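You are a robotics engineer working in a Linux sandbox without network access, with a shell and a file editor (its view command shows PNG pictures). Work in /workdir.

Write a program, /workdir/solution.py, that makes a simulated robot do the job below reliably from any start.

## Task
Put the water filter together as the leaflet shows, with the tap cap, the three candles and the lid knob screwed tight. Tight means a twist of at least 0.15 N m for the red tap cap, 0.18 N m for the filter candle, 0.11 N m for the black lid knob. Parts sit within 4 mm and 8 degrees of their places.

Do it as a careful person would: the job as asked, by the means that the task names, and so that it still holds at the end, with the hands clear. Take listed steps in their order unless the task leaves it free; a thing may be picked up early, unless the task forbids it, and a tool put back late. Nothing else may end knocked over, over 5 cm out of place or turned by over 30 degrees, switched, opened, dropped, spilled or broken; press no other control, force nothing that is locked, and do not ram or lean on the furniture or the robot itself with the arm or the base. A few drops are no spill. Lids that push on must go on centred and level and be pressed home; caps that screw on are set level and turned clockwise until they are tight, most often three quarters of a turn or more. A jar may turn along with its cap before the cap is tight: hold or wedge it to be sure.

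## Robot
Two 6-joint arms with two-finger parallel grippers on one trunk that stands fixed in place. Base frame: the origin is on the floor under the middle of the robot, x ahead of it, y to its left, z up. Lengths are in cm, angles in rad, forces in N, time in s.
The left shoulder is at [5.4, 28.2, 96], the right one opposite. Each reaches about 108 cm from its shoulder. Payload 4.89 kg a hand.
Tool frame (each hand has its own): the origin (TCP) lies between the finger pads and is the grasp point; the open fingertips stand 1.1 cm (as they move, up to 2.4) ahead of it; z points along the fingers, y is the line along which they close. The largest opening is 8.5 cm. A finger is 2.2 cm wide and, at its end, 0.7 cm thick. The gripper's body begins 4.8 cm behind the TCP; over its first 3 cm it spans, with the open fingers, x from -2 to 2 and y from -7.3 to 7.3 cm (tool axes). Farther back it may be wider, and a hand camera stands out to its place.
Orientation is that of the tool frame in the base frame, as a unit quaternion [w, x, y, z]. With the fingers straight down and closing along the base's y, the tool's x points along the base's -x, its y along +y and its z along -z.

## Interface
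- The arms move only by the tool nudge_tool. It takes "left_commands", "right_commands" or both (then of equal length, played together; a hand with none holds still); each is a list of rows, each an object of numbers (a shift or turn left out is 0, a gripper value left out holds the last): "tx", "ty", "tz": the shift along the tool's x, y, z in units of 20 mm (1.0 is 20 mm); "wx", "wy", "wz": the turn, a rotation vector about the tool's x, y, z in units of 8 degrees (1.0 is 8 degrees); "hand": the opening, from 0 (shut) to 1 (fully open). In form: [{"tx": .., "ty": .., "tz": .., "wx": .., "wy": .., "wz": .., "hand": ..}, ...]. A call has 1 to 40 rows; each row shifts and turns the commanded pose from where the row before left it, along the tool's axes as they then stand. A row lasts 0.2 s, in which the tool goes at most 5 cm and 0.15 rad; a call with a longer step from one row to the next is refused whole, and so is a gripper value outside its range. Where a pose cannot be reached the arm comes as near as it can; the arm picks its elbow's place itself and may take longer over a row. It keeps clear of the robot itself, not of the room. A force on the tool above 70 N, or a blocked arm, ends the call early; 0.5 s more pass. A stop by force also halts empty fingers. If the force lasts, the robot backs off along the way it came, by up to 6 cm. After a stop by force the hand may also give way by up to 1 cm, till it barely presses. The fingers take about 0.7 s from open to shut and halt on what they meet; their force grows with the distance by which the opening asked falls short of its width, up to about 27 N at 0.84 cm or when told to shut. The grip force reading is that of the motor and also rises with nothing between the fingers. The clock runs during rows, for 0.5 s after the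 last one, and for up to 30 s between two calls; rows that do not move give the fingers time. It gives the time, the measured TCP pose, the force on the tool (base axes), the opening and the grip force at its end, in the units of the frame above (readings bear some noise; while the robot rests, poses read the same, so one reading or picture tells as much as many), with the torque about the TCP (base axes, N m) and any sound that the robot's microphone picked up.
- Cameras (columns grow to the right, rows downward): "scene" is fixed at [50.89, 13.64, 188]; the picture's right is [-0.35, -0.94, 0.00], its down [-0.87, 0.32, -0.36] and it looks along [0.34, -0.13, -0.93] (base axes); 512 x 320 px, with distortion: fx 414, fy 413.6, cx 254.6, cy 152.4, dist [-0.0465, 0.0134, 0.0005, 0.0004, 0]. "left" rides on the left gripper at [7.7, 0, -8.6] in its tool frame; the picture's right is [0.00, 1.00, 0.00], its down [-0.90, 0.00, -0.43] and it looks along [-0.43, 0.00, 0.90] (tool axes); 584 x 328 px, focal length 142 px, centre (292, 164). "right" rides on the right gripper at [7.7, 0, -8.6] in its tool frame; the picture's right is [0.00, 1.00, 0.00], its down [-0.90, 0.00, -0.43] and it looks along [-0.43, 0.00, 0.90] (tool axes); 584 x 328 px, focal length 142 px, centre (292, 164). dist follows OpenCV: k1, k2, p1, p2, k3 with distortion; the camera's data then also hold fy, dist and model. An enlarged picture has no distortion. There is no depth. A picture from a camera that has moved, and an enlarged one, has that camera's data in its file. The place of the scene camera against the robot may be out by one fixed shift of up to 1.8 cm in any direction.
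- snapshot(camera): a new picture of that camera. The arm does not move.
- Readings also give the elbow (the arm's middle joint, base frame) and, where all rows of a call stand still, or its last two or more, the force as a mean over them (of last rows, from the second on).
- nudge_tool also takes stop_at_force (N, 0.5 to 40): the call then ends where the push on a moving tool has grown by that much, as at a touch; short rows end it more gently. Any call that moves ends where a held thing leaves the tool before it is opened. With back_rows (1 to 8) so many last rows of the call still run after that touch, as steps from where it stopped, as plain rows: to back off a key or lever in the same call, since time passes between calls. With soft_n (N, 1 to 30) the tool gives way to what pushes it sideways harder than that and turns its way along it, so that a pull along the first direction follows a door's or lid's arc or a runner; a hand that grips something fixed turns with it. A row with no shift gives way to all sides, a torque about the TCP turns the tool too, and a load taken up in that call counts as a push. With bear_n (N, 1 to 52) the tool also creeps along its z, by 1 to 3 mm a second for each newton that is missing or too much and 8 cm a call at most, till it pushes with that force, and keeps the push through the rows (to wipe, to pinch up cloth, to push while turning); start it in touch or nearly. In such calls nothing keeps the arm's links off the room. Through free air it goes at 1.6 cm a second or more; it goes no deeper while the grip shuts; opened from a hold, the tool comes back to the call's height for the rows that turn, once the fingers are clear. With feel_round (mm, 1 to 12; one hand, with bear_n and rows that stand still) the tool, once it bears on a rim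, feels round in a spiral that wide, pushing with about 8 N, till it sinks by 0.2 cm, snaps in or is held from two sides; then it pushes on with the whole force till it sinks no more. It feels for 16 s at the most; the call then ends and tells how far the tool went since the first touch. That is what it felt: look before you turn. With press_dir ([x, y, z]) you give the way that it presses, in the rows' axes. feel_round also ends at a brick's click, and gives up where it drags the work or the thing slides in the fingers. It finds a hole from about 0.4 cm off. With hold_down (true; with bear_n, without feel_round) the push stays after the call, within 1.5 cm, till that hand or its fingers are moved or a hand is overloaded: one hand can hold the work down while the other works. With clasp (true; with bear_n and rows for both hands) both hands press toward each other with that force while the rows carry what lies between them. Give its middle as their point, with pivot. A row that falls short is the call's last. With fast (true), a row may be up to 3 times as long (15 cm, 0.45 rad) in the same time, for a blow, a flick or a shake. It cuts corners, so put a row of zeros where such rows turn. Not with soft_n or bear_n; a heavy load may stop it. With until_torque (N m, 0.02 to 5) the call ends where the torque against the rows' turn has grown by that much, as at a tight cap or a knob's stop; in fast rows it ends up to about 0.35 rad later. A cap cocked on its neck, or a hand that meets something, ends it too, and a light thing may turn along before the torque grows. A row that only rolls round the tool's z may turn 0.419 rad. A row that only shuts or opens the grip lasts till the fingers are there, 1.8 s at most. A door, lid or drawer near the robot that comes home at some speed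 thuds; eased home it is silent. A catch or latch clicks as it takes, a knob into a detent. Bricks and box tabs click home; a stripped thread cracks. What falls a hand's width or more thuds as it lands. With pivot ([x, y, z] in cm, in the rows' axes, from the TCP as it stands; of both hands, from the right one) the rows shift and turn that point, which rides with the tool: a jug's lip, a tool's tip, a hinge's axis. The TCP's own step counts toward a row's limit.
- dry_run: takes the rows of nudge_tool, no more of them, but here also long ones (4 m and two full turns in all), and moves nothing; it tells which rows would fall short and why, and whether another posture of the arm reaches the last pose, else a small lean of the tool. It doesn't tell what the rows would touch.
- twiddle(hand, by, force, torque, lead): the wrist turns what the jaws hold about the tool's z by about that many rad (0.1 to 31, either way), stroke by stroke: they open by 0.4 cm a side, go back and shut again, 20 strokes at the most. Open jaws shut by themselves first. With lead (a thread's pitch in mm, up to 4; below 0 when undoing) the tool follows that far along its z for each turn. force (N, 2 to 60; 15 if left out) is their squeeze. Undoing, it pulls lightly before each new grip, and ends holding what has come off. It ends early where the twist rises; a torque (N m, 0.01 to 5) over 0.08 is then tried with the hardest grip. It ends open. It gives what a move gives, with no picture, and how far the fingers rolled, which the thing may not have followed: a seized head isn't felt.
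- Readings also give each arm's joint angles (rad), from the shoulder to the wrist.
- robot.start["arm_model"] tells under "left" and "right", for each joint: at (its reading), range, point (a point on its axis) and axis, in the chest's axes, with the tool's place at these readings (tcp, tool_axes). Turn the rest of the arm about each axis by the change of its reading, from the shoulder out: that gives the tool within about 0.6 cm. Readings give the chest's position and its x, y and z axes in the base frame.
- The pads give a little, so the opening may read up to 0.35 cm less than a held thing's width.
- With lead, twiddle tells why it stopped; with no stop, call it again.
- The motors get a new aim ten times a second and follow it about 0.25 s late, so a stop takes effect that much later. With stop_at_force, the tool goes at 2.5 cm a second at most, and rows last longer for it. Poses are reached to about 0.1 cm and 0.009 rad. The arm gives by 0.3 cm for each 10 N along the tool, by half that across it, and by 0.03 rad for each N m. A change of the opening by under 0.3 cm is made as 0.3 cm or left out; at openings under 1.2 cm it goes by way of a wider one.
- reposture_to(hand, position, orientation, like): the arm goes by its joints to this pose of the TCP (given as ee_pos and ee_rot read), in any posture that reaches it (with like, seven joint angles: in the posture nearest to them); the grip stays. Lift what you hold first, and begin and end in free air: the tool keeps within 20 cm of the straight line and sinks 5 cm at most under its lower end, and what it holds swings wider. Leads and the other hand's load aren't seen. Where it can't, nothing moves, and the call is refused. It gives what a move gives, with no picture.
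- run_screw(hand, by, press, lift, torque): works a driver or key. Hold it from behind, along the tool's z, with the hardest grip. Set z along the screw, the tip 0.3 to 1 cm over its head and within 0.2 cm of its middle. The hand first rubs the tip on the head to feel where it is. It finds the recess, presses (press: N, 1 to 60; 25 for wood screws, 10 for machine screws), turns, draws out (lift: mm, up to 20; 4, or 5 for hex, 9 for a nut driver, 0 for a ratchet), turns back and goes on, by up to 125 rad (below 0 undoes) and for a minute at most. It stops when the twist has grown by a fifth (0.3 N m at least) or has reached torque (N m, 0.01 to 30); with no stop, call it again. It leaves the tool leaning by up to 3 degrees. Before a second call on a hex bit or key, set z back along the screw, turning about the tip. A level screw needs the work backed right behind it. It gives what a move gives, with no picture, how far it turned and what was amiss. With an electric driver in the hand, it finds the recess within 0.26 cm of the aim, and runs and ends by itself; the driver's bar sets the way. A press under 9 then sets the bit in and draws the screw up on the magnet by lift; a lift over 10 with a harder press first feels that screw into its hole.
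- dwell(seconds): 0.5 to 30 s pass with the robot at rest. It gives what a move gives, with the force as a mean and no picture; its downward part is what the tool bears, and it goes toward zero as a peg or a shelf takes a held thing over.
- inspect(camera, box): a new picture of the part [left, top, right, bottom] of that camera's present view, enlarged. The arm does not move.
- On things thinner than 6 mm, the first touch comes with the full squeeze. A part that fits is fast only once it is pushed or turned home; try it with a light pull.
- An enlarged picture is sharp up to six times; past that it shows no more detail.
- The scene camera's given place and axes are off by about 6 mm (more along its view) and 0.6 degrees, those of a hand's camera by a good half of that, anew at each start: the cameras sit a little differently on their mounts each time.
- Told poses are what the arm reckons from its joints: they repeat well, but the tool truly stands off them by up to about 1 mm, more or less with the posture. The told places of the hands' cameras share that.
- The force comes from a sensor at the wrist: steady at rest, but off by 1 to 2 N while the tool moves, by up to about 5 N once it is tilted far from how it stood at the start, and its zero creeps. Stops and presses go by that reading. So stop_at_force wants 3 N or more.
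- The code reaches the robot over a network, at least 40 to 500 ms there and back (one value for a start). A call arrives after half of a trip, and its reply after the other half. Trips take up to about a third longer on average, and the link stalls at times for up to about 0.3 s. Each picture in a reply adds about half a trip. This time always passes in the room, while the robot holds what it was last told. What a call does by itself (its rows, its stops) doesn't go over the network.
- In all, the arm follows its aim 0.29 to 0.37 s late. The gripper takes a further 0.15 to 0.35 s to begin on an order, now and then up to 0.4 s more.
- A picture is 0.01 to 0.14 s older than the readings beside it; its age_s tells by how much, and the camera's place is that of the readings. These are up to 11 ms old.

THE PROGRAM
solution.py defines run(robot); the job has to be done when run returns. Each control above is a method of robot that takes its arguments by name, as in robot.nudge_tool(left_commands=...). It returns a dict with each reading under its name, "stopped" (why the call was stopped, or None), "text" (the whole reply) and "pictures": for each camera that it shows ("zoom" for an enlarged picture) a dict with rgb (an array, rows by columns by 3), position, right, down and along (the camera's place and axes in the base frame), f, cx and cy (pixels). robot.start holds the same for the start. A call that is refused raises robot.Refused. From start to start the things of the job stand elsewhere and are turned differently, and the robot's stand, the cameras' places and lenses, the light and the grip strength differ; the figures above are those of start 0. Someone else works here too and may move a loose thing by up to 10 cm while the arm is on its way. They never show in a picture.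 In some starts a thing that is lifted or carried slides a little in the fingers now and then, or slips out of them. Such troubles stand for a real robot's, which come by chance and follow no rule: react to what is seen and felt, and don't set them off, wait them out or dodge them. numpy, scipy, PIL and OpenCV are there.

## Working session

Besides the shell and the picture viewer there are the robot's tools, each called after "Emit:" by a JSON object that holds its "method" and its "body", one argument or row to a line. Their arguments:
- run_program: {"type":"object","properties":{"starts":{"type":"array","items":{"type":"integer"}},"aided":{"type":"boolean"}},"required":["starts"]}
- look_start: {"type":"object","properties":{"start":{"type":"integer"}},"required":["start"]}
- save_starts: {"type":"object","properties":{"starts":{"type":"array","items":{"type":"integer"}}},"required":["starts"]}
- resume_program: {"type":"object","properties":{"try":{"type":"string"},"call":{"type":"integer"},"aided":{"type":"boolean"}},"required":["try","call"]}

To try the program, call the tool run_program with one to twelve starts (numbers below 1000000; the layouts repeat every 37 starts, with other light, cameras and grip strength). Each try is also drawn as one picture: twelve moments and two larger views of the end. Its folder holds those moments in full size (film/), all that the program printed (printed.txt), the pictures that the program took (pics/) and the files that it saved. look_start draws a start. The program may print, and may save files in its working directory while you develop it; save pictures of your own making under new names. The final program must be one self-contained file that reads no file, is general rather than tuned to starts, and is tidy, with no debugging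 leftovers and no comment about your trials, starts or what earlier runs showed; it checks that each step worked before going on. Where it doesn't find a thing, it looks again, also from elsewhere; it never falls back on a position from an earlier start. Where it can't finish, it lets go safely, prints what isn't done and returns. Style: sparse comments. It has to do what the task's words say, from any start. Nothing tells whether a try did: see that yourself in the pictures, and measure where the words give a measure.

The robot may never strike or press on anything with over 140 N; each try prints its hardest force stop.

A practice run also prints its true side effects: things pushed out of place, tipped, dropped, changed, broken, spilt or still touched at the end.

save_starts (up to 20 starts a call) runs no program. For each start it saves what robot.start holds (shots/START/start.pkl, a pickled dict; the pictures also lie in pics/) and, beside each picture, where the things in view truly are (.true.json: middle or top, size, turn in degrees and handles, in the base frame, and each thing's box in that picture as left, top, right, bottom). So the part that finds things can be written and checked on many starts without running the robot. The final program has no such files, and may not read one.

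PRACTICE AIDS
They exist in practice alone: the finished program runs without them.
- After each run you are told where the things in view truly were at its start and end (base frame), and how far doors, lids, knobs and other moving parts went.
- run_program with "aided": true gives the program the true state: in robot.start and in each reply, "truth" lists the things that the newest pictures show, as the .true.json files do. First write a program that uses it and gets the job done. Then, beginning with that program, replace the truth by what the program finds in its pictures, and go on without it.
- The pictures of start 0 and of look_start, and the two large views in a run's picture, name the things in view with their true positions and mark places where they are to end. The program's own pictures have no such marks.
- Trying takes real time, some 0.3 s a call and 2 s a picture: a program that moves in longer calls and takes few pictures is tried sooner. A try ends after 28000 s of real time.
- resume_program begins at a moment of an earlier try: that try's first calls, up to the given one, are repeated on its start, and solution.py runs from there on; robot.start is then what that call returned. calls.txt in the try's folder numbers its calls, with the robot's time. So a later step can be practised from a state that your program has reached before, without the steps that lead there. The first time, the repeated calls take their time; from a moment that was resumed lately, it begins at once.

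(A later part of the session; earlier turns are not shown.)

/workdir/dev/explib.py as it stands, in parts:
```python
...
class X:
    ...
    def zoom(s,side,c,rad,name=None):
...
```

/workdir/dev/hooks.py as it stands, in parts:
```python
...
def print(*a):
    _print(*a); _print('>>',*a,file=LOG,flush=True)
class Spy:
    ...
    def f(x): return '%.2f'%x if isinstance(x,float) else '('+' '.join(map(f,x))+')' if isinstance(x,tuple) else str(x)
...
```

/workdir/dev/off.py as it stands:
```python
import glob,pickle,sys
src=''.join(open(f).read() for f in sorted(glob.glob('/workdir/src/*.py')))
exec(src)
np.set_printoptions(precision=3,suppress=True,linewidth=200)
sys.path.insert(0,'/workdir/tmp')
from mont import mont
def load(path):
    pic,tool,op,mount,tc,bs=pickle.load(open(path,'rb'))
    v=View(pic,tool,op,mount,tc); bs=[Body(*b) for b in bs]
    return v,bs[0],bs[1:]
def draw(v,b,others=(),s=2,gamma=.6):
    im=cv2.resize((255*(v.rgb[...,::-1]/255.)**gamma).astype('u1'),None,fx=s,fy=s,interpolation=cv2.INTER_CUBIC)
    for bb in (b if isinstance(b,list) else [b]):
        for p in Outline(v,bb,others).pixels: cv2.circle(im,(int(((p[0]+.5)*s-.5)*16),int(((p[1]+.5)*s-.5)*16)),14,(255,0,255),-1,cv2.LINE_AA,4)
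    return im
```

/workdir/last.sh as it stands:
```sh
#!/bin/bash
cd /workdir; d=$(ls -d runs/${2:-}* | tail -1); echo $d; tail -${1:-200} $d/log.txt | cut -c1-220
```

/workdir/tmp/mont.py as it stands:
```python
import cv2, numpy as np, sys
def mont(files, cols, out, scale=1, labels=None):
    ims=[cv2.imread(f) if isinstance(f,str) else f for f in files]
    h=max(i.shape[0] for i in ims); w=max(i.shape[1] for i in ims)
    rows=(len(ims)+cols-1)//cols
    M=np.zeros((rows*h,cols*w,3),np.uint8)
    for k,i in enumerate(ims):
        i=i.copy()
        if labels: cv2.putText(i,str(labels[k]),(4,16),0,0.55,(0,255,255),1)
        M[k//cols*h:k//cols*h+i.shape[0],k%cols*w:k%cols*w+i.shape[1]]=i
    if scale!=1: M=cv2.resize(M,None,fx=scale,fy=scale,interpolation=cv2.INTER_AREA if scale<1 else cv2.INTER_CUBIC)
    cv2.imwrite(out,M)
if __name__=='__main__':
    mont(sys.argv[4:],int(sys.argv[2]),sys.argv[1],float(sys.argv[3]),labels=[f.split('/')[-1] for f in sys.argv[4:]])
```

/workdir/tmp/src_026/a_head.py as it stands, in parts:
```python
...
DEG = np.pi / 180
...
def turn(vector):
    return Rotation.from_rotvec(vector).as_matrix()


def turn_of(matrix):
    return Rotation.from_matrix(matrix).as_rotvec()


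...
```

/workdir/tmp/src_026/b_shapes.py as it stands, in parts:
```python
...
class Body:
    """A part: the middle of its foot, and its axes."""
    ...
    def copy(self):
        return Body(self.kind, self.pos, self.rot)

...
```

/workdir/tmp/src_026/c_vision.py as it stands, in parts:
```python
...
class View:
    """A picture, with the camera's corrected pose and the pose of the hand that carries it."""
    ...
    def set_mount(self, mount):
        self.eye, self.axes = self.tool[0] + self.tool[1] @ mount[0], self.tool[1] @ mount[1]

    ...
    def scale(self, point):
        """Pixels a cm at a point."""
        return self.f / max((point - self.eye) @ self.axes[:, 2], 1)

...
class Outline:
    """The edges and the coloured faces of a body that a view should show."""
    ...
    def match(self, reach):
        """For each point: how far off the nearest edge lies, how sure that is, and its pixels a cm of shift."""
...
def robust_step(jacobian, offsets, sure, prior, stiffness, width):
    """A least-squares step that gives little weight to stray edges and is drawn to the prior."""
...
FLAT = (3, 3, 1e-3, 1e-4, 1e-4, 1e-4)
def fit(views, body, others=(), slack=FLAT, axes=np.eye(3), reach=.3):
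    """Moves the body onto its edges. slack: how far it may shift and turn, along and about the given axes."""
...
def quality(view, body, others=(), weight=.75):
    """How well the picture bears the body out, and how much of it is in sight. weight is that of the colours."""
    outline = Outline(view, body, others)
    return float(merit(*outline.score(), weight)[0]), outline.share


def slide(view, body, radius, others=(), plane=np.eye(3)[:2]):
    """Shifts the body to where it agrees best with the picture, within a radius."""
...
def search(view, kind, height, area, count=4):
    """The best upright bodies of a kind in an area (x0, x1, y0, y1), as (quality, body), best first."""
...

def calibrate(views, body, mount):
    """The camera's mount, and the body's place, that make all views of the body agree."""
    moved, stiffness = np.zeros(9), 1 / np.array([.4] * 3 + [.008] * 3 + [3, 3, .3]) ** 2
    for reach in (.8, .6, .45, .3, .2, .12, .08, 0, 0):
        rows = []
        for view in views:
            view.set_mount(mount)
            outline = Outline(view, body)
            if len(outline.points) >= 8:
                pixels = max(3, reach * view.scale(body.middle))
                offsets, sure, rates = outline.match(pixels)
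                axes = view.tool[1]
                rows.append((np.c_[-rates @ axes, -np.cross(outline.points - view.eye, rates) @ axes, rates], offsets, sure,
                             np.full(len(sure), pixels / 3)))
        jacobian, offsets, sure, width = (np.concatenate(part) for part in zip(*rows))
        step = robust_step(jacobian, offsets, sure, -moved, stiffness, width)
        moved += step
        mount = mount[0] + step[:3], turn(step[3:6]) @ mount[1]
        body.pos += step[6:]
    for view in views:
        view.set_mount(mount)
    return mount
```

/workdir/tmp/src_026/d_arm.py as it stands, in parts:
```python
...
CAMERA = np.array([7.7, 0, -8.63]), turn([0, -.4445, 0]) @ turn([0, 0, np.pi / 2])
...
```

```bash
cd /workdir; ./last.sh 22 027_start3; ./last.sh 75 027_start4; ./last.sh 28 027_start7; ./last.sh 40 027_start8
```

```text
runs/027_start3
138 plan washer 2.94 [  8. -11.  15.] 0
140 measure washer [96.68 32.48 75.3 ] lean 0.0 0.75 1.00 [-0.07  0.   -0.  ]
143 measure washer [96.7 32.5 75.3] lean 0.0 0.72 1.00 [ 0.02  0.02 -0.  ]
144 width 2.73 12.7
146 load washer [96.69 32.5  76.66] lean 0.2 0.73 0.82 [-0.    0.01 -0.01]
148 load washer [88.41 -3.74 91.06] lean 0.2 0.78 0.82 [ 0.  0. -0.]
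150 measure stud [88.44 -3.72 87.  ] lean 0.0 0.68 0.97 [0.01 0.03 0.  ]
152 over [0.05 0.05 2.31]
153 down 4 [-0.01 -0.01  1.72]
155 load washer [88.45 -3.71 92.76] lean 0.3 0.80 0.84 [-0.01 -0.   -0.03]
157 measure stud [88.41 -3.74 87.  ] lean 0.0 0.60 0.91 [-0.03 -0.02  0.  ]
159 over [0.03 0.01 2.28]
160 down 4 [-0.03  0.01  0.64]
163 measure washer [88.28 -3.68 87.03] lean 8.9 0.76 0.69 [-0.1   0.07  0.03]
163 seated washer True [-0.13  0.06  0.03] 8.90
>> washer: the washer does not sit in its place
== state 04_164 call 164 t 275
>> washer: cannot find: washer
== state 04_188 call 188 t 317
>> washer: cannot find: washer
>> Stopped: cannot find: washer. Not done: washer, washer, washer, candle, candle, candle, ring, upper tank, sieve, lid, knob.
>> real 355 cpu 33
runs/027_start4
113 measure plate [93.32 17.95 74.  ] lean 0.0 0.86 1.00 [-0.01 -0.    0.  ]
114 plan plate 1.64 [ 3. 18.  0.] 1
116 measure plate [93.33 17.95 74.  ] lean 0.0 0.91 0.84 [ 0.01 -0.   -0.  ]
119 measure plate [93.34 17.92 74.  ] lean 0.0 0.87 0.77 [ 0.01 -0.02 -0.  ]
120 width 0.53 21.2
122 load plate [93.35 18.12 74.15] lean 1.3 0.88 0.71 [-0.07  0.13  1.41]
>>    [124 nudge_tool] stopped in row 5 (left hand): the held thing left the tool; the commanded pose is now the measured one
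>> plate: stopped in row 5 (left hand): the held thing left the tool; the commanded pose is now the measured one
== state 03_126 call 126 t 246
129 found plate [92.89 17.51 74.  ] 0.96
131 measure tank [85.58 -3.46 74.  ] lean 0.0 0.66 0.94 [-0.02 -0.03  0.  ]
133 measure plate [92.81 17.44 74.  ] lean 0.0 0.85 1.00 [-0.08 -0.07 -0.  ]
134 plan plate 1.67 [ 3. 16.  0.] 1
136 measure plate [92.79 17.42 74.  ] lean 0.0 0.89 0.84 [-0.02 -0.02  0.  ]
139 measure plate [92.8  17.45 74.  ] lean 0.0 0.86 0.77 [ 0.02  0.03 -0.  ]
140 width 0.53 21.0
142 load plate [92.83 17.48 75.33] lean 1.1 0.88 0.69 [-0.07  0.07  0.07]
144 load plate [85.64 -3.4  88.36] lean 0.4 0.84 0.68 [0.   0.02 0.01]
146 measure tank [85.59 -3.45 74.  ] lean 0.0 0.65 0.30 [0.01 0.01 0.  ]
148 over [ 0.04 -0.03  1.18]
149 down 4 [-0.02  0.03  0.05]
152 measure plate [85.59 -3.4  85.69] lean 0.1 0.86 0.83 [ 0.02  0.03 -0.01]
152 seated plate True [ 0.01  0.06 -0.01] 0.11
154 measure plate [85.57 -3.41 85.7 ] lean 0.0 0.77 1.00 [-0.01 -0.01  0.  ]
== state 04_155 call 155 t 293
157 measure plate [85.58 -3.41 85.7 ] lean 0.0 0.78 1.00 [ 0.01  0.   -0.  ]
158 measure stud [89.58 -3.73 87.  ] lean 0.0 0.68 1.00 [ 0.02 -0.    0.  ]
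158 plan washer 3.37 [24. -1. 20.] 0
160 measure washer [84.75 33.96 75.3 ] lean 0.0 0.71 1.00 [ 0.09  0.31 -0.  ]
163 measure washer [84.73 33.95 75.3 ] lean 0.0 0.72 1.00 [-0.01 -0.01 -0.  ]
164 width 2.85 8.6
166 load washer [84.83 33.96 76.75] lean 0.3 0.68 0.82 [-0.08 -0.02  0.14]
168 load washer [89.7  -3.69 90.88] lean 0.4 0.73 0.82 [-0.05 -0.    0.08]
170 measure stud [89.57 -3.73 87.  ] lean 0.0 0.65 1.00 [-0.01 -0.01  0.  ]
172 over [-0.05  0.04  2.29]
173 down 4 [-0.03 -0.03  0.72]
176 measure washer [89.61 -3.79 86.93] lean 0.1 0.63 0.66 [ 0.05 -0.01 -0.07]
176 seated washer True [ 0.03 -0.06 -0.07] 0.14
== state 05_176 call 176 t 327
178 measure plate [85.58 -3.44 85.7 ] lean 0.0 0.79 1.00 [ 0.   -0.03 -0.  ]
179 measure stud [83.84  0.15 87.  ] lean 0.0 0.65 1.00 [-0.03 -0.02  0.  ]
179 plan washer 1.94 [ 24. -60.   5.] 0
181 measure washer [90.68 36.63 75.3 ] lean 0.0 0.79 1.00 [ 0.24  0.35 -0.  ]
184 measure washer [90.68 36.62 75.3 ] lean 0.0 0.70 1.00 [-0.01 -0.01 -0.  ]
185 width 2.80 9.7
187 load washer [90.7  36.58 76.73] lean 0.1 0.72 0.83 [-0.03 -0.02  0.01]
189 load washer [83.79  0.12 90.95] lean 0.2 0.81 0.83 [-0.03 -0.    0.05]
191 measure stud [83.9   0.18 87.  ] lean 0.0 0.29 0.55 [0.05 0.03 0.  ]
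>> washer: the stud is not where it was
== state 05_195 call 195 t 364
198 found washer [90.72 36.71 75.3 ] 0.64
200 measure plate [85.58 -3.42 85.7 ] lean 0.0 0.79 1.00 [-0.    0.02 -0.  ]
201 measure stud [83.84  0.18 87.  ] lean 0.0 0.70 1.00 [-0.  0.  0.]
201 plan washer 1.94 [ 24. -60.   5.] 0
203 measure washer [90.7  36.59 75.3 ] lean 0.0 0.80 1.00 [-0.01 -0.11 -0.  ]
206 measure washer [90.68 36.58 75.3 ] lean 0.0 0.66 1.00 [-0.02 -0.01 -0.  ]
207 width 2.85 8.7
209 load washer [90.76 36.56 76.63] lean 0.0 0.65 0.83 [-0.04 -0.02  0.06]
211 load washer [83.98  0.06 90.97] lean 0.2 0.80 0.83 [-0.06 -0.    0.09]
213 measure stud [83.85  0.17 87.  ] lean 0.0 0.33 0.59 [ 0.01 -0.01  0.  ]
>> washer: the stud is not where it was
== state 05_217 call 217 t 408
220 found washer [90.66 36.73 75.3 ] 0.62
222 measure plate [85.59 -3.42 85.7 ] lean 0.0 0.77 1.00 [ 0.01 -0.    0.  ]
223 measure stud [83.85  0.17 87.  ] lean 0.0 0.72 1.00 [ 0. -0.  0.]
223 plan washer 1.94 [ 24. -60.   5.] 0
225 measure washer [90.68 36.63 75.3 ] lean 0.0 0.82 1.00 [ 0.02 -0.1  -0.  ]
228 measure washer [90.66 36.61 75.3 ] lean 0.0 0.67 1.00 [-0.02 -0.02 -0.  ]
229 width 2.80 9.6
231 load washer [90.71 36.55 76.73] lean 0.0 0.67 0.83 [-0.04 -0.02  0.06]
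233 load washer [83.83  0.1  90.9 ] lean 0.0 0.80 0.83 [-0.05 -0.    0.07]
235 measure stud [83.82  0.17 87.  ] lean 0.0 0.29 0.56 [-0.03 -0.    0.  ]
>> washer: the stud is not where it was
>> Stopped: the stud is not where it was. Not done: washer, washer, candle, candle, candle, ring, upper tank, sieve, lid, knob.
>> real 418 cpu 33
runs/027_start7
153 down 4 [-0.    0.06  1.68]
155 load washer [91.7  -3.59 92.72] lean 0.3 0.70 0.81 [ 0.01 -0.   -0.05]
157 measure stud [91.77 -3.61 87.  ] lean 0.0 0.62 1.00 [0.03 0.04 0.  ]
159 over [ 0.05 -0.02  2.29]
160 down 4 [-0.05  0.06  0.67]
163 measure washer [91.71 -3.57 86.97] lean 0.1 0.74 0.83 [-0.02 -0.02 -0.03]
163 seated washer True [-0.07  0.04 -0.03] 0.09
== state 05_163 call 163 t 284
165 measure plate [87.72 -3.07 85.7 ] lean 0.0 0.79 1.00 [0.   0.04 0.  ]
166 measure stud [86.18  0.62 87.  ] lean 0.0 0.66 1.00 [0.02 0.01 0.  ]
166 plan washer 2.16 [-15. -69.  15.] 0
168 measure washer [101.41  33.96  75.3 ] lean 0.0 0.74 1.00 [-0.33 -0.06  0.  ]
171 measure washer [101.44  33.95  75.3 ] lean 0.0 0.71 1.00 [ 0.03 -0.01  0.  ]
172 width 2.72 15.0
174 load washer [101.43  33.92  76.77] lean 0.2 0.72 0.81 [ 0.01 -0.02  0.  ]
176 load washer [86.18  0.59 91.04] lean 0.2 0.76 0.81 [-0.01 -0.    0.01]
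178 measure stud [86.17  0.59 87.  ] lean 0.0 0.54 1.00 [-0.01 -0.02  0.  ]
180 over [-0.01 -0.05  2.25]
181 down 4 [0.02 0.   0.76]
184 measure washer [86.19  0.62 86.99] lean 4.1 0.66 0.71 [ 0.01  0.02 -0.01]
184 seated washer True [ 0.02  0.03 -0.01] 4.08
>> washer: the washer does not sit in its place
== state 05_185 call 185 t 319
>> washer: cannot find: washer
== state 05_209 call 209 t 362
>> washer: cannot find: washer
>> Stopped: cannot find: washer. Not done: washer, washer, candle, candle, candle, ring, upper tank, sieve, lid, knob.
>> real 404 cpu 34
runs/027_start8
6 found tank [89.36 -3.14 74.  ] 0.64
6 found sieve [ 94.04 -21.94  74.  ] 0.94
6 found upper tank [ 77.84 -41.84  74.  ] 0.57
6 found cartridge [ 68.86 -23.62  74.  ] 0.86
6 found cap [ 70.61 -15.9   74.  ] 0.79
6 found pin [71.78  0.25 74.  ] 0.70
6 found candle [69.07 -4.55 74.  ] 0.73
6 found candle [ 80.95 -17.4   74.  ] 0.72
6 found candle [ 72.96 -29.98  74.  ] 0.62
6 found knob [ 91.29 -35.81  74.  ] 0.68
11 found plate [100.17  16.61  74.  ] 0.94
11 found ring [73.73 38.01 74.  ] 0.97
11 found lid [78.19 15.14 74.  ] 0.89
11 found washer [86.84 33.34 75.3 ] 0.66
11 found washer [93.48 33.41 75.3 ] 0.66
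11 found washer [100.01  33.45  75.3 ] 0.63
20 calibrate plate [-0.17  0.12  0.31] [100.09  17.06  74.04] [0.9  0.85 0.98 0.87]
29 calibrate sieve [-0.3   0.13 -0.75] [ 94.38 -21.54  74.68] [0.32 0.83 0.25 0.82]
32 found sieve [ 94.06 -21.92  74.  ] 0.94
40 calibrate sieve [-0.23  0.2  -0.55] [ 94.44 -21.52  74.47] [0.32 0.82 0.25 0.88]
43 found sieve [ 94.06 -21.92  74.  ] 0.94
51 calibrate sieve [-0.28  0.15 -0.57] [ 94.47 -21.57  74.52] [0.32 0.83 0.23 0.86]
54 found sieve [ 94.05 -21.95  74.  ] 0.94
>> Stopped: cannot calibrate the right camera. Not done: pin, cap, cartridge, plate, washer, washer, washer, candle, candle, candle, ring, upper tank, sieve, lid, knob.
>> real 118 cpu 21
```

```bash
cd /workdir && python3 tmp/mont.py tmp/m.png 2 1.2 runs/027_start3/v163*.jpg runs/027_start7/v184*.jpg runs/027_start4/v191*.jpg runs/027_start4/v122*.jpg runs/027_start8/pics/023_zoom.png runs/027_start8/pics/027_zoom.png; ls runs/027_start8/pics | tr '\n' ' '; cat runs/027_start8/pics/023_zoom.json; grep -H '>>' runs/027_start{2,5,6,14}/log.txt
```

```text
000_left.json 000_left.png 000_right.json 000_right.png 000_scene.json 000_scene.png 005_zoom.json 005_zoom.png 006_zoom.json 006_zoom.png 007_zoom.json 007_zoom.png 011_zoom.json 011_zoom.png 012_zoom.json 012_zoom.png 013_zoom.json 013_zoom.png 016_zoom.json 016_zoom.png 018_zoom.json 018_zoom.png 022_zoom.json 022_zoom.png 025_zoom.json 025_zoom.png 029_zoom.json 029_zoom.png 031_zoom.json 031_zoom.png 034_zoom.json 034_zoom.png 036_zoom.json 036_zoom.png 039_zoom.json 039_zoom.png 040_zoom.json 040_zoom.png 042_zoom.json 042_zoom.png 045_zoom.json 045_zoom.png 047_zoom.json 047_zoom.png 050_zoom.json 050_zoom.png 052_zoom.json 052_zoom.png 053_zoom.json 053_zoom.png 056_zoom.json 056_zoom.png 058_zoom.json 058_zoom.png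 061_zoom.json 061_zoom.png 063_zoom.json 063_zoom.png 066_zoom.json 066_zoom.png 067_zoom.json 067_zoom.png runs/027_start2/log.txt:>> The filter is put together.
runs/027_start2/log.txt:>> real 742 cpu 38
runs/027_start5/log.txt:>> The filter is put together.
runs/027_start5/log.txt:>> real 653 cpu 38
runs/027_start6/log.txt:>> The filter is put together.
runs/027_start6/log.txt:>> real 702 cpu 39
runs/027_start14/log.txt:>> The filter is put together.
runs/027_start14/log.txt:>> real 778 cpu 37[ WARN:0@0.016] global loadsave.cpp:275 findDecoder imread_('runs/027_start8/pics/023_zoom.png'): can't open/read file: check file path/integrity
[ WARN:0@0.016] global loadsave.cpp:275 findDecoder imread_('runs/027_start8/pics/027_zoom.png'): can't open/read file: check file path/integrity
Traceback (most recent call last):
  File "/workdir/tmp/mont.py", line 14, in <module>
    mont(sys.argv[4:],int(sys.argv[2]),sys.argv[1],float(sys.argv[3]),labels=[f.split('/')[-1] for f in sys.argv[4:]])
    ~~~~^^^^^^^^^^^^^^^^^^^^^^^^^^^^^^^^^^^^^^^^^^^^^^^^^^^^^^^^^^^^^^^^^^^^^^^^^^^^^^^^^^^^^^^^^^^^^^^^^^^^^^^^^^^^^^
  File "/workdir/tmp/mont.py", line 4, in mont
    h=max(i.shape[0] for i in ims); w=max(i.shape[1] for i in ims)
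  File "/workdir/tmp/mont.py", line 4, in <genexpr>
    h=max(i.shape[0] for i in ims); w=max(i.shape[1] for i in ims)
          ^^^^^^^
AttributeError: 'NoneType' object has no attribute 'shape'
cat: runs/027_start8/pics/023_zoom.json: No such file or directory
```

```bash
cd /workdir && python3 tmp/mont.py tmp/m.png 2 1.1 runs/027_start3/v163*.jpg runs/027_start7/v184*.jpg runs/027_start4/v191*.jpg runs/027_start4/v122*.jpg runs/027_start8/pics/029_zoom.png runs/027_start8/pics/034_zoom.png; cat runs/027_start8/pics/029_zoom.json; cat dev/t_cal.py
```

```text
{"position": [89.56, -14.51, 97.26], "right": [0.857, 0.5154, 0.0015], "down": [0.4191, -0.6986, 0.5799], "along": [0.2999, -0.4963, -0.8146], "f": 358.7, "cx": 294.5, "cy": 287.3, "age_s": 0.026}from surv import *
import os
np.set_printoptions(precision=3,suppress=True,linewidth=200)
T=truth(14)
for mode in 'ab':
  for side,name,kind in (('l','plate','plate'),('l','lid','lid'),('l','ring','ring'),('r','sieve','sieve'),('r','tank','tank'),('r','candle0','candle'),('r','candle1','candle')):
    V=[]
    for f in sorted(glob.glob(f'runs/006_start14/{name}_{side}_*.pkl')):
        p=pickle.load(open(f,'rb')); v=mk(p,8.5,np.array([-.03,-.28,4.8]))
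        if mode=='b': v.tool=p['pose']
        V.append(v)
    b0=[b for b in T if b.kind==kind][name=='candle1']; b=b0.copy()
    m=calibrate(V,b,(MP,MR))
    e=np.array([fit([v],b.copy(),reach=.1).pos-b.pos for v in V])
    print(mode,name,len(V),m[0]-MP,turn_of(m[1]@MR.T)*100,b.pos-b0.pos,'scatter',e.std(0)[:2])
```

View /workdir/tmp/m.png

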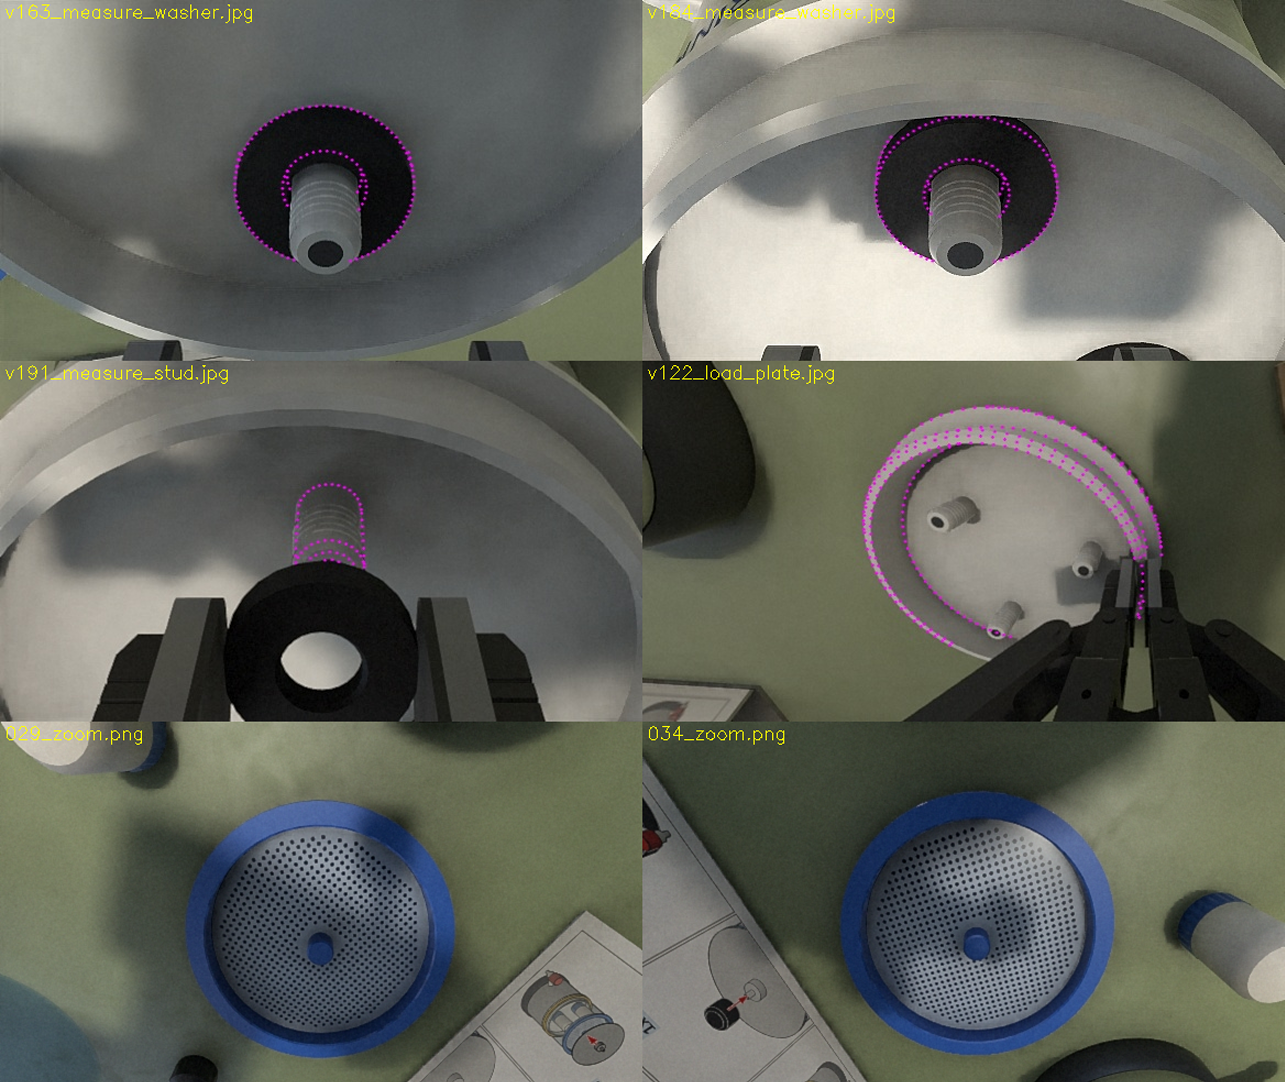

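```bash
cd /workdir && cat > dev/stats.py <<'EOF'
import sys,glob,re,collections,numpy as np
np.set_printoptions(precision=2,suppress=True,linewidth=200)
S=collections.defaultdict(list)
def vecs(l): return [np.array(v.split(),float) for v in re.findall(r'\[([^\]]*)\]',l)]
for pre in sys.argv[1:]:
  for d in sorted(glob.glob('runs/'+pre+'*')):
    kind=None
    for l in open(d+'/log.txt'):
        w=l.split()
        if l.startswith(('==','>>')): continue
        tag=d.split('start')[1]+':'+w[0]
        if w[1] in('measure','load'):
            k=l.split('[')[0].split(None,2)[2].strip(); m=re.search(r'lean (\S+) (\S+) (\S+)',l); v=vecs(l)
            if float(m[3])>.2: S[w[1]+' '+k+' q'].append((float(m[2]),tag))
            S[w[1]+' '+k+' -shift'].append((-np.linalg.norm(v[1]),tag))
        if w[1]=='plan':
            kind=l.split('[')[0].split(None,2)[2].rsplit(None,1)[0]; S['plan '+kind+' -cost'].append((-float(l.split('[')[0].split()[-1]),tag+' '+str(vecs(l)[0])))
        if w[1]=='down': S['down %s %s'%(kind,w[2])].append((-vecs(l)[0][2],tag))
        if w[1]=='seated':
            v=vecs(l)[0]; S['seated '+kind+' -dz'].append((-abs(v[2]),tag)); S['seated '+kind+' -xy'].append((-np.hypot(*v[:2]),tag)); S['seated '+kind+' -lean'].append((-float(w[-1]),tag))
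for k in sorted(S):
    v=sorted(S[k]); print(k,len(v),'med %.2f'%abs(v[len(v)//2][0]),'|',', '.join('%.2f %s'%(abs(a),t) for a,t in v[:3]))
EOF
python3 dev/stats.py 027; grep -h calibrate runs/027*/log.txt; grep -h -A8 'plan ring' runs/027_start14/log.txt; grep -h stroke runs/027_start5/log.txt
```

```text
down candle 4 12 med 0.77 | 0.84 14:217, 0.82 14:265, 0.80 14:241
down cap 4 7 med 1.09 | 1.17 2:72, 1.14 3:71, 1.13 4:71
down cap 9 4 med 0.82 | 0.95 3:72, 0.91 2:73, 0.82 5:72
down cartridge 4 7 med 0.73 | 0.79 6:97, 0.75 14:97, 0.74 7:97
down knob 4 4 med 0.50 | 1.33 14:373, 0.52 2:372, 0.50 5:380
down knob 9 1 med 0.57 | 0.57 14:374
down lid 4 4 med 0.06 | 0.09 2:351, 0.06 14:352, 0.06 6:359
down pin 4 7 med 0.12 | 1.93 7:49, 0.26 4:49, 0.20 14:49
down pin 9 1 med 0.16 | 0.16 7:50
down plate 4 7 med 0.05 | 0.08 2:129, 0.05 3:129, 0.05 4:149
down ring 4 4 med 1.43 | 1.46 5:297, 1.45 14:290, 1.43 2:289
down sieve 4 4 med 0.00 | 0.02 14:331, 0.01 5:338, 0.00 2:330
down upper tank 4 4 med 0.02 | 0.03 2:310, 0.03 6:318, 0.02 14:311
down washer 4 20 med 0.71 | 1.72 3:153, 1.71 5:195, 1.68 7:153
load candle -shift 24 med 0.04 | 0.38 5:219, 0.07 14:260, 0.07 6:243
load candle q 24 med 0.73 | 0.65 14:260, 0.65 6:265, 0.67 6:219
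load cap -shift 14 med 0.03 | 0.16 6:67, 0.14 6:64, 0.11 14:64
load cap q 14 med 0.72 | 0.60 6:64, 0.63 3:66, 0.66 7:65
load cartridge -shift 14 med 0.04 | 0.06 4:89, 0.06 4:92, 0.05 6:89
load cartridge q 14 med 0.68 | 0.57 14:92, 0.60 14:89, 0.60 6:92
load knob -shift 8 med 0.16 | 0.25 14:368, 0.24 14:366, 0.17 2:367
load knob q 8 med 0.71 | 0.60 6:375, 0.62 6:373, 0.69 14:366
load lid -shift 8 med 0.01 | 0.05 2:344, 0.04 6:352, 0.03 5:352
load lid q 8 med 0.86 | 0.75 6:354, 0.80 2:346, 0.82 14:347
load pin -shift 14 med 0.07 | 0.17 6:42, 0.16 3:44, 0.15 6:44
load pin q 14 med 0.76 | 0.64 3:42, 0.64 3:44, 0.65 6:44
load plate -shift 15 med 0.05 | 1.42 4:122, 0.18 14:122, 0.12 4:142
load plate q 15 med 0.86 | 0.80 5:124, 0.82 7:124, 0.83 14:124
load ring -shift 8 med 0.03 | 0.18 14:283, 0.11 5:290, 0.09 2:282
load ring q 8 med 0.89 | 0.84 2:284, 0.86 2:282, 0.88 5:292
load sieve -shift 8 med 0.04 | 0.07 6:331, 0.06 14:324, 0.05 6:333
load sieve q 8 med 0.86 | 0.79 14:326, 0.81 6:333, 0.84 5:333
load upper tank -shift 8 med 0.09 | 0.32 5:313, 0.12 6:311, 0.09 5:311
load upper tank q 8 med 0.57 | 0.45 6:313, 0.55 14:306, 0.55 6:311
load washer -shift 42 med 0.05 | 0.16 4:166, 0.11 4:211, 0.11 5:148
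load washer q 42 med 0.75 | 0.57 2:146, 0.62 2:167, 0.63 14:146
measure candle -shift 36 med 0.06 | 0.61 6:259, 0.55 6:211, 0.55 6:235
measure candle q 36 med 0.80 | 0.69 14:204, 0.70 14:255, 0.72 6:262
measure cap -shift 21 med 0.09 | 0.42 6:58, 0.36 14:58, 0.33 4:58
measure cap q 21 med 0.83 | 0.72 14:61, 0.73 6:61, 0.74 7:62
measure cartridge -shift 28 med 0.04 | 0.46 14:83, 0.46 6:83, 0.28 4:83
measure cartridge q 28 med 0.70 | 0.62 14:108, 0.62 14:86, 0.63 6:107
measure knob -shift 12 med 0.10 | 0.67 6:367, 0.52 14:360, 0.32 2:359
measure knob q 12 med 0.74 | 0.56 6:370, 0.61 14:363, 0.64 5:370
measure lid -shift 20 med 0.06 | 0.37 2:338, 0.26 14:339, 0.24 6:346
measure lid q 20 med 0.85 | 0.78 5:362, 0.79 2:354, 0.80 14:355
measure pin -shift 21 med 0.05 | 0.53 6:36, 0.40 14:36, 0.35 4:36
measure pin q 21 med 0.83 | 0.72 6:52, 0.77 3:52, 0.78 14:52
measure plate -shift 85 med 0.04 | 0.24 6:303, 0.21 6:208, 0.20 2:201
measure plate q 85 med 0.80 | 0.62 6:315, 0.64 2:307, 0.64 5:315
measure ring -shift 12 med 0.10 | 0.52 2:276, 0.26 6:284, 0.23 14:277
measure ring q 12 med 0.93 | 0.87 2:279, 0.90 14:280, 0.91 2:276
measure sieve -shift 20 med 0.03 | 0.19 6:344, 0.18 2:336, 0.15 14:337
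measure sieve q 16 med 0.90 | 0.80 14:321, 0.83 6:328, 0.86 6:341
measure stud -shift 66 med 0.04 | 0.25 6:270, 0.16 14:226, 0.14 6:233
measure stud q 64 med 0.69 | 0.29 4:191, 0.29 4:235, 0.33 4:213
measure tank -shift 29 med 0.06 | 0.30 3:81, 0.28 7:81, 0.24 2:81
measure tank q 29 med 0.67 | 0.57 2:126, 0.59 14:126, 0.60 3:126
measure tap -shift 28 med 0.06 | 0.17 3:33, 0.16 7:33, 0.16 2:69
measure tap q 28 med 0.82 | 0.57 14:69, 0.57 7:69, 0.58 6:69
measure upper tank -shift 20 med 0.03 | 0.48 6:305, 0.43 14:298, 0.30 2:297
measure upper tank q 19 med 0.59 | 0.50 6:321, 0.51 6:305, 0.52 6:308
measure washer -shift 54 med 0.06 | 0.51 2:161, 0.49 2:140, 0.48 2:182
measure washer q 54 med 0.76 | 0.63 2:143, 0.63 4:176, 0.66 2:156
plan candle -cost 12 med 1.16 | 6.86 14:250 [11. 60. 15.], 2.16 6:257 [60. 10.  5.], 1.70 14:202 [ 5. 67. 25.]
plan cap -cost 7 med 2.46 | 2.91 2:55 [-39.  50.  30.], 2.54 5:55 [-9. 40. 25.], 2.46 14:55 [20. 50. 25.]
plan cartridge -cost 7 med 0.26 | 0.82 14:81 [-0. 18. 10.], 0.30 5:81 [-18.  17.   5.], 0.27 4:81 [-8. 17.  5.]
plan knob -cost 4 med 1.75 | 2.31 14:358 [-5. 68. 25.], 1.83 5:365 [-8. 67. 15.], 1.75 2:357 [-5. 67. 15.]
plan lid -cost 4 med 0.83 | 1.05 14:337 [ -9. -20.  20.], 1.05 5:344 [-10. -21.  20.], 0.83 2:336 [-11. -31.  15.]
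plan pin -cost 7 med 2.69 | 2.77 6:33 [38. 20.  0.], 2.69 14:33 [22. 20.  0.], 2.69 2:33 [22. 20.  0.]
plan plate -cost 8 med 1.67 | 2.26 5:114 [ 3. 11. 10.], 2.10 14:114 [14. 24.  5.], 2.09 7:114 [33. 34.  0.]
plan ring -cost 4 med 23.40 | 25.05 2:274 [ 11. -91.   0.], 23.40 5:282 [  9. -91.   0.], 23.40 6:282 [  9. -91.   0.]
plan sieve -cost 4 med 0.52 | 0.81 14:316 [ 4. 28. 15.], 0.52 2:315 [ 3. 17. 10.], 0.52 5:323 [ 4. 17. 10.]
plan upper tank -cost 4 med 0.23 | 0.71 14:296 [-16.  88.   5.], 0.33 5:303 [-11.  77.   0.], 0.23 2:295 [-12.  67.   0.]
plan washer -cost 19 med 2.94 | 4.82 14:159 [  6. -92.  35.], 4.66 2:180 [  14. -104.   40.], 4.66 5:180 [   9. -104.   40.]
seated candle -dz 12 med 0.05 | 0.11 14:271, 0.08 14:223, 0.07 14:247
seated candle -lean 12 med 0.17 | 0.24 6:230, 0.22 5:230, 0.20 5:254
seated candle -xy 12 med 0.05 | 0.09 14:223, 0.09 2:247, 0.09 6:230
seated cap -dz 7 med 0.01 | 0.08 14:78, 0.03 5:78, 0.02 7:78
seated cap -lean 7 med 0.25 | 0.45 4:78, 0.34 7:78, 0.26 14:78
seated cap -xy 7 med 0.09 | 0.15 6:78, 0.14 4:78, 0.11 3:78
seated cartridge -dz 14 med 0.01 | 0.06 2:108, 0.05 6:107, 0.05 6:108
seated cartridge -lean 14 med 0.53 | 1.61 6:107, 1.44 2:107, 1.40 2:108
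seated cartridge -xy 14 med 0.08 | 0.13 6:107, 0.13 14:108, 0.12 14:107
seated knob -dz 4 med 0.03 | 0.06 14:380, 0.06 5:386, 0.03 2:378
seated knob -lean 4 med 0.30 | 2.51 5:386, 0.32 14:380, 0.30 6:386
seated knob -xy 4 med 0.04 | 0.14 6:386, 0.07 2:378, 0.04 14:380
seated lid -dz 4 med 0.05 | 0.06 14:355, 0.06 2:354, 0.05 5:362
seated lid -lean 4 med 0.07 | 0.24 5:362, 0.08 14:355, 0.07 2:354
seated lid -xy 4 med 0.04 | 0.11 2:354, 0.06 5:362, 0.04 6:362
seated pin -dz 7 med 0.05 | 0.09 6:52, 0.07 7:53, 0.06 2:52
seated pin -lean 7 med 0.53 | 1.12 7:53, 0.92 6:52, 0.54 3:52
seated pin -xy 7 med 0.04 | 0.07 4:52, 0.05 2:52, 0.04 7:53
seated plate -dz 7 med 0.01 | 0.03 6:132, 0.01 14:132, 0.01 4:152
seated plate -lean 7 med 0.14 | 0.17 14:132, 0.16 2:132, 0.16 7:132
seated plate -xy 7 med 0.05 | 0.07 14:132, 0.06 4:152, 0.06 6:132
seated ring -dz 4 med 0.02 | 0.03 6:300, 0.02 14:293, 0.02 2:292
seated ring -lean 4 med 0.78 | 1.24 6:300, 1.20 5:300, 0.78 14:293
seated ring -xy 4 med 0.08 | 0.11 2:292, 0.08 6:300, 0.08 14:293
seated sieve -dz 4 med 0.01 | 0.02 14:334, 0.02 6:341, 0.01 5:341
seated sieve -lean 4 med 0.20 | 0.41 14:334, 0.29 6:341, 0.20 2:333
seated sieve -xy 4 med 0.05 | 0.09 6:341, 0.05 5:341, 0.05 2:333
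seated upper tank -dz 4 med 0.01 | 0.02 6:321, 0.01 2:313, 0.01 5:321
seated upper tank -lean 4 med 0.14 | 0.42 14:314, 0.23 2:313, 0.14 6:321
seated upper tank -xy 4 med 0.07 | 0.12 14:314, 0.09 2:313, 0.07 6:321
seated washer -dz 16 med 0.04 | 0.07 4:176, 0.07 5:205, 0.06 14:177
seated washer -lean 16 med 0.15 | 8.90 3:163, 4.08 7:184, 0.37 2:177
seated washer -xy 16 med 0.05 | 0.14 3:163, 0.10 2:198, 0.09 14:198
19 calibrate plate [ 0.05 -0.27 -0.09] [93.81 19.17 74.  ] [0.85 0.82 0.78 0.83]
28 calibrate sieve [ 0.13  0.29 -0.04] [ 91.39 -23.3   73.98] [0.91 0.85 0.92 0.93]
19 calibrate plate [ 0.37 -0.28  0.2 ] [93.54 18.46 73.99] [0.81 0.77 0.8  0.81]
28 calibrate sieve [-0.38 -0.16 -0.07] [ 94.63 -23.47  74.  ] [0.94 0.87 0.93 0.94]
19 calibrate plate [ 0.25  0.04 -0.56] [89.92 18.45 73.98] [0.82 0.84 0.83 0.86]
28 calibrate sieve [-0.21 -0.04  0.16] [ 91.93 -21.65  73.95] [0.9  0.84 0.9  0.92]
19 calibrate plate [ 0.38  0.19 -0.42] [93.32 17.95 73.99] [0.84 0.83 0.84 0.87]
28 calibrate sieve [ 0.28 -0.24 -0.44] [ 95.1  -23.09  73.9 ] [0.92 0.9  0.93 0.94]
19 calibrate plate [-0.22  0.06  0.24] [97.8  16.58 73.98] [0.87 0.83 0.84 0.87]
28 calibrate sieve [-0.01  0.24  0.36] [ 94.81 -21.59  74.05] [0.91 0.87 0.94 0.94]
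19 calibrate plate [ 0.01 -0.23  0.04] [91.02 17.62 74.09] [0.87 0.84 0.84 0.87]
28 calibrate sieve [-0.17  0.21 -0.1 ] [ 96.7  -23.71  74.01] [0.89 0.85 0.9  0.92]
19 calibrate plate [ 0.46 -0.07  0.09] [94.65 17.88 73.86] [0.87 0.81 0.84 0.82]
28 calibrate sieve [-0.2   0.    0.66] [ 96.5  -24.26  74.13] [0.9  0.85 0.92 0.92]
20 calibrate plate [-0.17  0.12  0.31] [100.09  17.06  74.04] [0.9  0.85 0.98 0.87]
29 calibrate sieve [-0.3   0.13 -0.75] [ 94.38 -21.54  74.68] [0.32 0.83 0.25 0.82]
40 calibrate sieve [-0.23  0.2  -0.55] [ 94.44 -21.52  74.47] [0.32 0.82 0.25 0.88]
51 calibrate sieve [-0.28  0.15 -0.57] [ 94.47 -21.57  74.52] [0.32 0.83 0.23 0.86]
>> Stopped: cannot calibrate the right camera. Not done: pin, cap, cartridge, plate, washer, washer, washer, candle, candle, candle, ring, upper tank, sieve, lid, knob.
274 plan ring 18.45 [  8. -90.   0.] -1
277 measure ring [72.24 38.09 74.  ] lean 0.0 0.94 0.80 [ 0.07 -0.22  0.  ]
280 measure ring [72.29 38.06 74.  ] lean 0.0 0.90 0.72 [ 0.05 -0.03  0.  ]
281 width 0.74 27.8
283 load ring [72.03 38.06 75.52] lean 0.3 0.89 0.64 [ 0.16 -0.01 -0.09]
285 load ring [88.61 -1.71 96.87] lean 0.4 0.89 0.64 [-0.01 -0.01  0.02]
287 measure plate [88.7  -1.75 85.7 ] lean 0.0 0.73 0.47 [0.06 0.06 0.  ]
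289 over [ 0.04 -0.02  2.15]
290 down 4 [-0.   -0.05  1.45]
75 stroke 1 89.67 [-1.7  2.5  5.1] False 132.00
227 stroke 1 89.33 [-0.3  0.3  5.1] False 364.00
251 stroke 1 89.66 [-0.7  0.   5.5] False 404.60
276 stroke 1 89.54 [-0.2 -0.2  4.7] False 446.10
383 stroke 1 89.44 [-2.4  0.  11.9] False 633.40
```

```bash
cd /workdir && grep -h ' load ' runs/027_start5/log.txt; echo; grep -h ' load \|width' runs/027_start4/log.txt | head -12;  sed -n 116,128p runs/027_start4/calls.txt; cat runs/027_start4/printed.txt; python3 - <<'EOF'
import pickle
d=pickle.load(open('shots/4/start.pkl','rb')); print(d.keys()); print(d['text'][:1500])
EOF
```

```text
42 load pin [67.87 -7.72 75.46] lean 0.1 0.71 0.59 [-0.   -0.03  0.03]
44 load pin [74.47 -3.24 82.95] lean 0.3 0.77 0.61 [-0.03  0.    0.04]
64 load cap [ 68.3  -16.63  75.56] lean 0.2 0.76 0.65 [ 0.   -0.03  0.03]
66 load cap [74.56 -3.18 83.88] lean 0.3 0.81 0.65 [-0.02 -0.01  0.03]
89 load cartridge [ 69.48 -26.35  75.43] lean 0.2 0.75 0.85 [ 0.01 -0.03  0.02]
92 load cartridge [86.39 -3.63 80.46] lean 0.3 0.69 0.85 [-0.01 -0.01  0.01]
122 load plate [97.83 16.59 75.52] lean 0.4 0.84 0.72 [-0.04  0.03 -0.  ]
124 load plate [86.25 -3.76 88.41] lean 0.3 0.80 0.72 [-0.   -0.02  0.04]
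146 load washer [87.3  34.76 76.75] lean 0.4 0.74 0.82 [-0.06 -0.02  0.07]
148 load washer [90.35 -3.93 90.92] lean 0.3 0.80 0.82 [-0.06 -0.    0.09]
167 load washer [93.77 35.68 76.7 ] lean 0.6 0.71 0.84 [-0.05 -0.02  0.05]
169 load washer [84.42 -0.29 91.01] lean 0.2 0.83 0.84 [-0.05 -0.    0.08]
188 load washer [100.18  36.72  76.69] lean 0.1 0.75 0.80 [-0.01 -0.02  0.05]
190 load washer [83.98 -7.3  91.08] lean 0.4 0.77 0.81 [-0.06 -0.    0.09]
197 load washer [84.12 -7.17 92.73] lean 2.1 0.75 0.81 [-0.02 -0.    0.  ]
217 load candle [ 74.03 -16.05  75.4 ] lean 0.2 0.73 0.87 [ 0.02 -0.03  0.01]
219 load candle [90.39 -3.81 91.65] lean 0.3 0.69 0.89 [ 0.09 -0.    0.37]
241 load candle [ 77.2  -25.49  75.47] lean 0.3 0.75 0.88 [ 0.02 -0.01  0.02]
243 load candle [84.57 -0.05 92.  ] lean 0.0 0.73 0.88 [-0.01 -0.    0.02]
266 load candle [ 82.08 -17.48  75.46] lean 0.3 0.75 0.86 [-0.   -0.03  0.03]
268 load candle [84.18 -6.95 91.92] lean 0.0 0.78 0.86 [-0.02 -0.    0.02]
290 load ring [72.43 39.13 75.55] lean 0.2 0.90 0.65 [ 0.1  -0.03 -0.04]
292 load ring [86.26 -3.62 96.89] lean 0.1 0.88 0.65 [-0.01 -0.02  0.02]
311 load upper tank [ 72.18 -41.31  75.4 ] lean 0.4 0.71 0.77 [0.02 0.04 0.08]
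313 load upper tank [86.4  -3.68 96.55] lean 0.2 0.57 0.78 [-0.01  0.04  0.32]
331 load sieve [ 94.77 -21.64  75.43] lean 0.3 0.91 0.67 [ 0.03 -0.03 -0.01]
333 load sieve [86.43 -3.73 99.9 ] lean 0.4 0.84 0.66 [-0.03 -0.01 -0.01]
352 load lid [77.99 16.24 75.45] lean 0.2 0.89 0.80 [ 0.01 -0.01 -0.03]
354 load lid [ 86.25  -3.62 100.16] lean 0.2 0.82 0.80 [-0.   -0.01 -0.01]
373 load knob [ 91.21 -40.3   75.41] lean 0.9 0.70 0.68 [-0.05 -0.03  0.14]
375 load knob [ 86.55  -3.41 103.64] lean 0.3 0.76 0.68 [-0.09 -0.01  0.12]

40 width 1.20 22.6
42 load pin [67.27 -1.9  75.41] lean 0.4 0.82 0.54 [-0.06  0.02  0.1 ]
44 load pin [74.   -2.65 82.93] lean 0.1 0.78 0.56 [-0.06  0.01  0.09]
62 width 3.08 23.1
64 load cap [ 64.5  -17.68  75.47] lean 0.4 0.73 0.65 [0.   0.01 0.02]
66 load cap [73.9  -2.69 83.89] lean 0.0 0.70 0.65 [-0.01  0.    0.02]
87 width 4.47 23.3
89 load cartridge [ 74.16 -26.02  75.43] lean 0.5 0.74 0.85 [-0.    0.01  0.06]
92 load cartridge [85.71 -3.62 80.41] lean 0.1 0.65 0.86 [-0.03  0.    0.05]
120 width 0.53 21.2
122 load plate [93.35 18.12 74.15] lean 1.3 0.88 0.71 [-0.07  0.13  1.41]
140 width 0.53 21.0
116 229.3 s inspect
117 231.3 s nudge_tool
118 233.9 s nudge_tool
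119 234.1 s inspect
120 235.9 s nudge_tool
121 238.1 s nudge_tool
122 238.5 s inspect
123 240.6 s nudge_tool
124 242.2 s nudge_tool
125 243.8 s nudge_tool
126 246.2 s nudge_tool
127 249.3 s nudge_tool
128 249.6 s inspect
   [124 nudge_tool] stopped in row 5 (left hand): the held thing left the tool; the commanded pose is now the measured one
plate: stopped in row 5 (left hand): the held thing left the tool; the commanded pose is now the measured one
washer: the stud is not where it was
washer: the stud is not where it was
washer: the stud is not where it was
Stopped: the stud is not where it was. Not done: washer, washer, candle, candle, candle, ring, upper tank, sieve, lid, knob.
real 418 cpu 33
dict_keys(['stopped', 'text', 'clock', 'left_ee_pos', 'left_ee_rot', 'left_contact_force', 'left_ft_torque', 'left_opening', 'left_finger_force', 'left_joint angles', 'left_elbow', 'right_ee_pos', 'right_ee_rot', 'right_contact_force', 'right_ft_torque', 'right_opening', 'right_finger_force', 'right_joint angles', 'right_elbow', 'chest position', 'chest axes', 'pictures', 'arm_model'])
clock: 0.0
left_ee_pos: [64.09, 18.82, 101.58]
left_ee_rot: [0.0, 0.0, 1.0, 0.0]
left_contact_force: [0.0, 0.0, 0.0]
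left_ft_torque: [0.0, 0.0, 0.0]
left_opening: 8.53
left_finger_force: 0.2
left_joint angles: [0.164, 0.319, 0.0, 1.525, 1.845, 1.571, 0.164]
left_elbow: [19.0, 39.11, 136.39]
right_ee_pos: [61.13, -25.49, 103.1]
right_ee_rot: [0.001, 0.001, 1.0, 0.0]
right_contact_force: [0.0, 0.0, 0.0]
right_ft_torque: [0.0, 0.0, 0.0]
right_opening: 8.53
right_finger_force: 0.0
right_joint angles: [0.056, 0.194, 0.0, 1.646, 1.841, 1.571, 0.058]
right_elbow: [14.1, -40.81, 137.72]
chest position: [0.02, -0.01, 96.0]
chest axes: [[1.0, -0.0004, 0.0], [0.0004, 1.0, 0.0], [0.0, 0.0, 1.0]]
```

```bash
cd /workdir && python3 - <<'EOF'
p='src/c_vision.py'; s=open(p).read()
a=s.index("def calibrate(views, body, mount):"); b=s.index("# ---", a) if "# ---" in s[a:] else len(s)
s=s[:a]+'''def calibrate(views, body, mount):
    """The camera's mount, and the body's place, that make all views of the body agree."""
    moved, stiffness = np.zeros(9), 1 / np.array([.4] * 3 + [.008] * 3 + [3, 3, .3]) ** 2
    for reach in (None, .4, .3, .2, .12, .08, 0, 0):
        rows = []
        for view in views:
            view.set_mount(mount)
            seen = body if reach is not None else fit([view], slide(view, body.copy(), 3), slack=(3, 3, 1) + FLAT[3:])
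            outline = Outline(view, seen)
            if len(outline.points) >= 8:
                pixels = max(3, (reach or 0) * view.scale(body.middle))
                offsets, sure, rates = outline.match(pixels)
                axes = view.tool[1]
                rows.append((np.c_[-rates @ axes, -np.cross(outline.points - view.eye, rates) @ axes, rates],
                             offsets + rates @ (seen.pos - body.pos), sure, np.full(len(sure), pixels / 3 if seen is body else 20)))
        jacobian, offsets, sure, width = (np.concatenate(part) for part in zip(*rows))
        step = robust_step(jacobian, offsets, sure, -moved, stiffness, width)
        moved += step
        mount = mount[0] + step[:3], turn(step[3:6]) @ mount[1]
        body.pos += step[6:]
    for view in views:
        view.set_mount(mount)
    return mount


'''+s[b:]
open(p,'w').write(s)
EOF
cat > dev/t_cal2.py <<'EOF'
from off import *
import json
from PIL import Image
def view(f,op=8.5):
    j=json.load(open(f[:-3]+'json')); j['rgb']=np.array(Image.open(f).convert('RGB'))
    rot=Rotation.from_matrix(np.c_[j['right'],j['down'],j['along']]@CAMERA[1].T).as_matrix()
    return View(j,(np.array(j['position'])-rot@CAMERA[0],rot),op,CAMERA)
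if __name__=='__main__':
  for d in sorted(glob.glob('runs/027*')):
    fs=sorted(glob.glob(d+'/pics/*zoom.png')); L=open(d+'/log.txt').read().split('\n')
    for kind,i in (('plate',6),('sieve',10)):
        l=[x for x in L if 'found '+kind in x][0]; b=Body(kind,np.array(l.split('[')[1].split(']')[0].split(),float))
        tc=load(sorted(glob.glob('runs/027_start2/v*.pkl'))[0])[0].table_colour
        V=[view(f) for f in fs[i:i+4]]
        for v in V: v.table_colour=tc
        m=calibrate(V,b,CAMERA)
        print(d,kind,m[0]-CAMERA[0],turn_of(m[1]@CAMERA[1].T)/DEG,b.pos,np.array([quality(v,b,(),0)[0] for v in V]))
EOF
PYTHONPATH=dev python3 dev/t_cal2.py
```

```text
Traceback (most recent call last):
  File "/workdir/dev/t_cal2.py", line 1, in <module>
    from off import *
  File "/workdir/dev/off.py", line 3, in <module>
    exec(src)
    ~~~~^^^^^
  File "<string>", line 8, in <module>
ModuleNotFoundError: No module named 'cv2'
```

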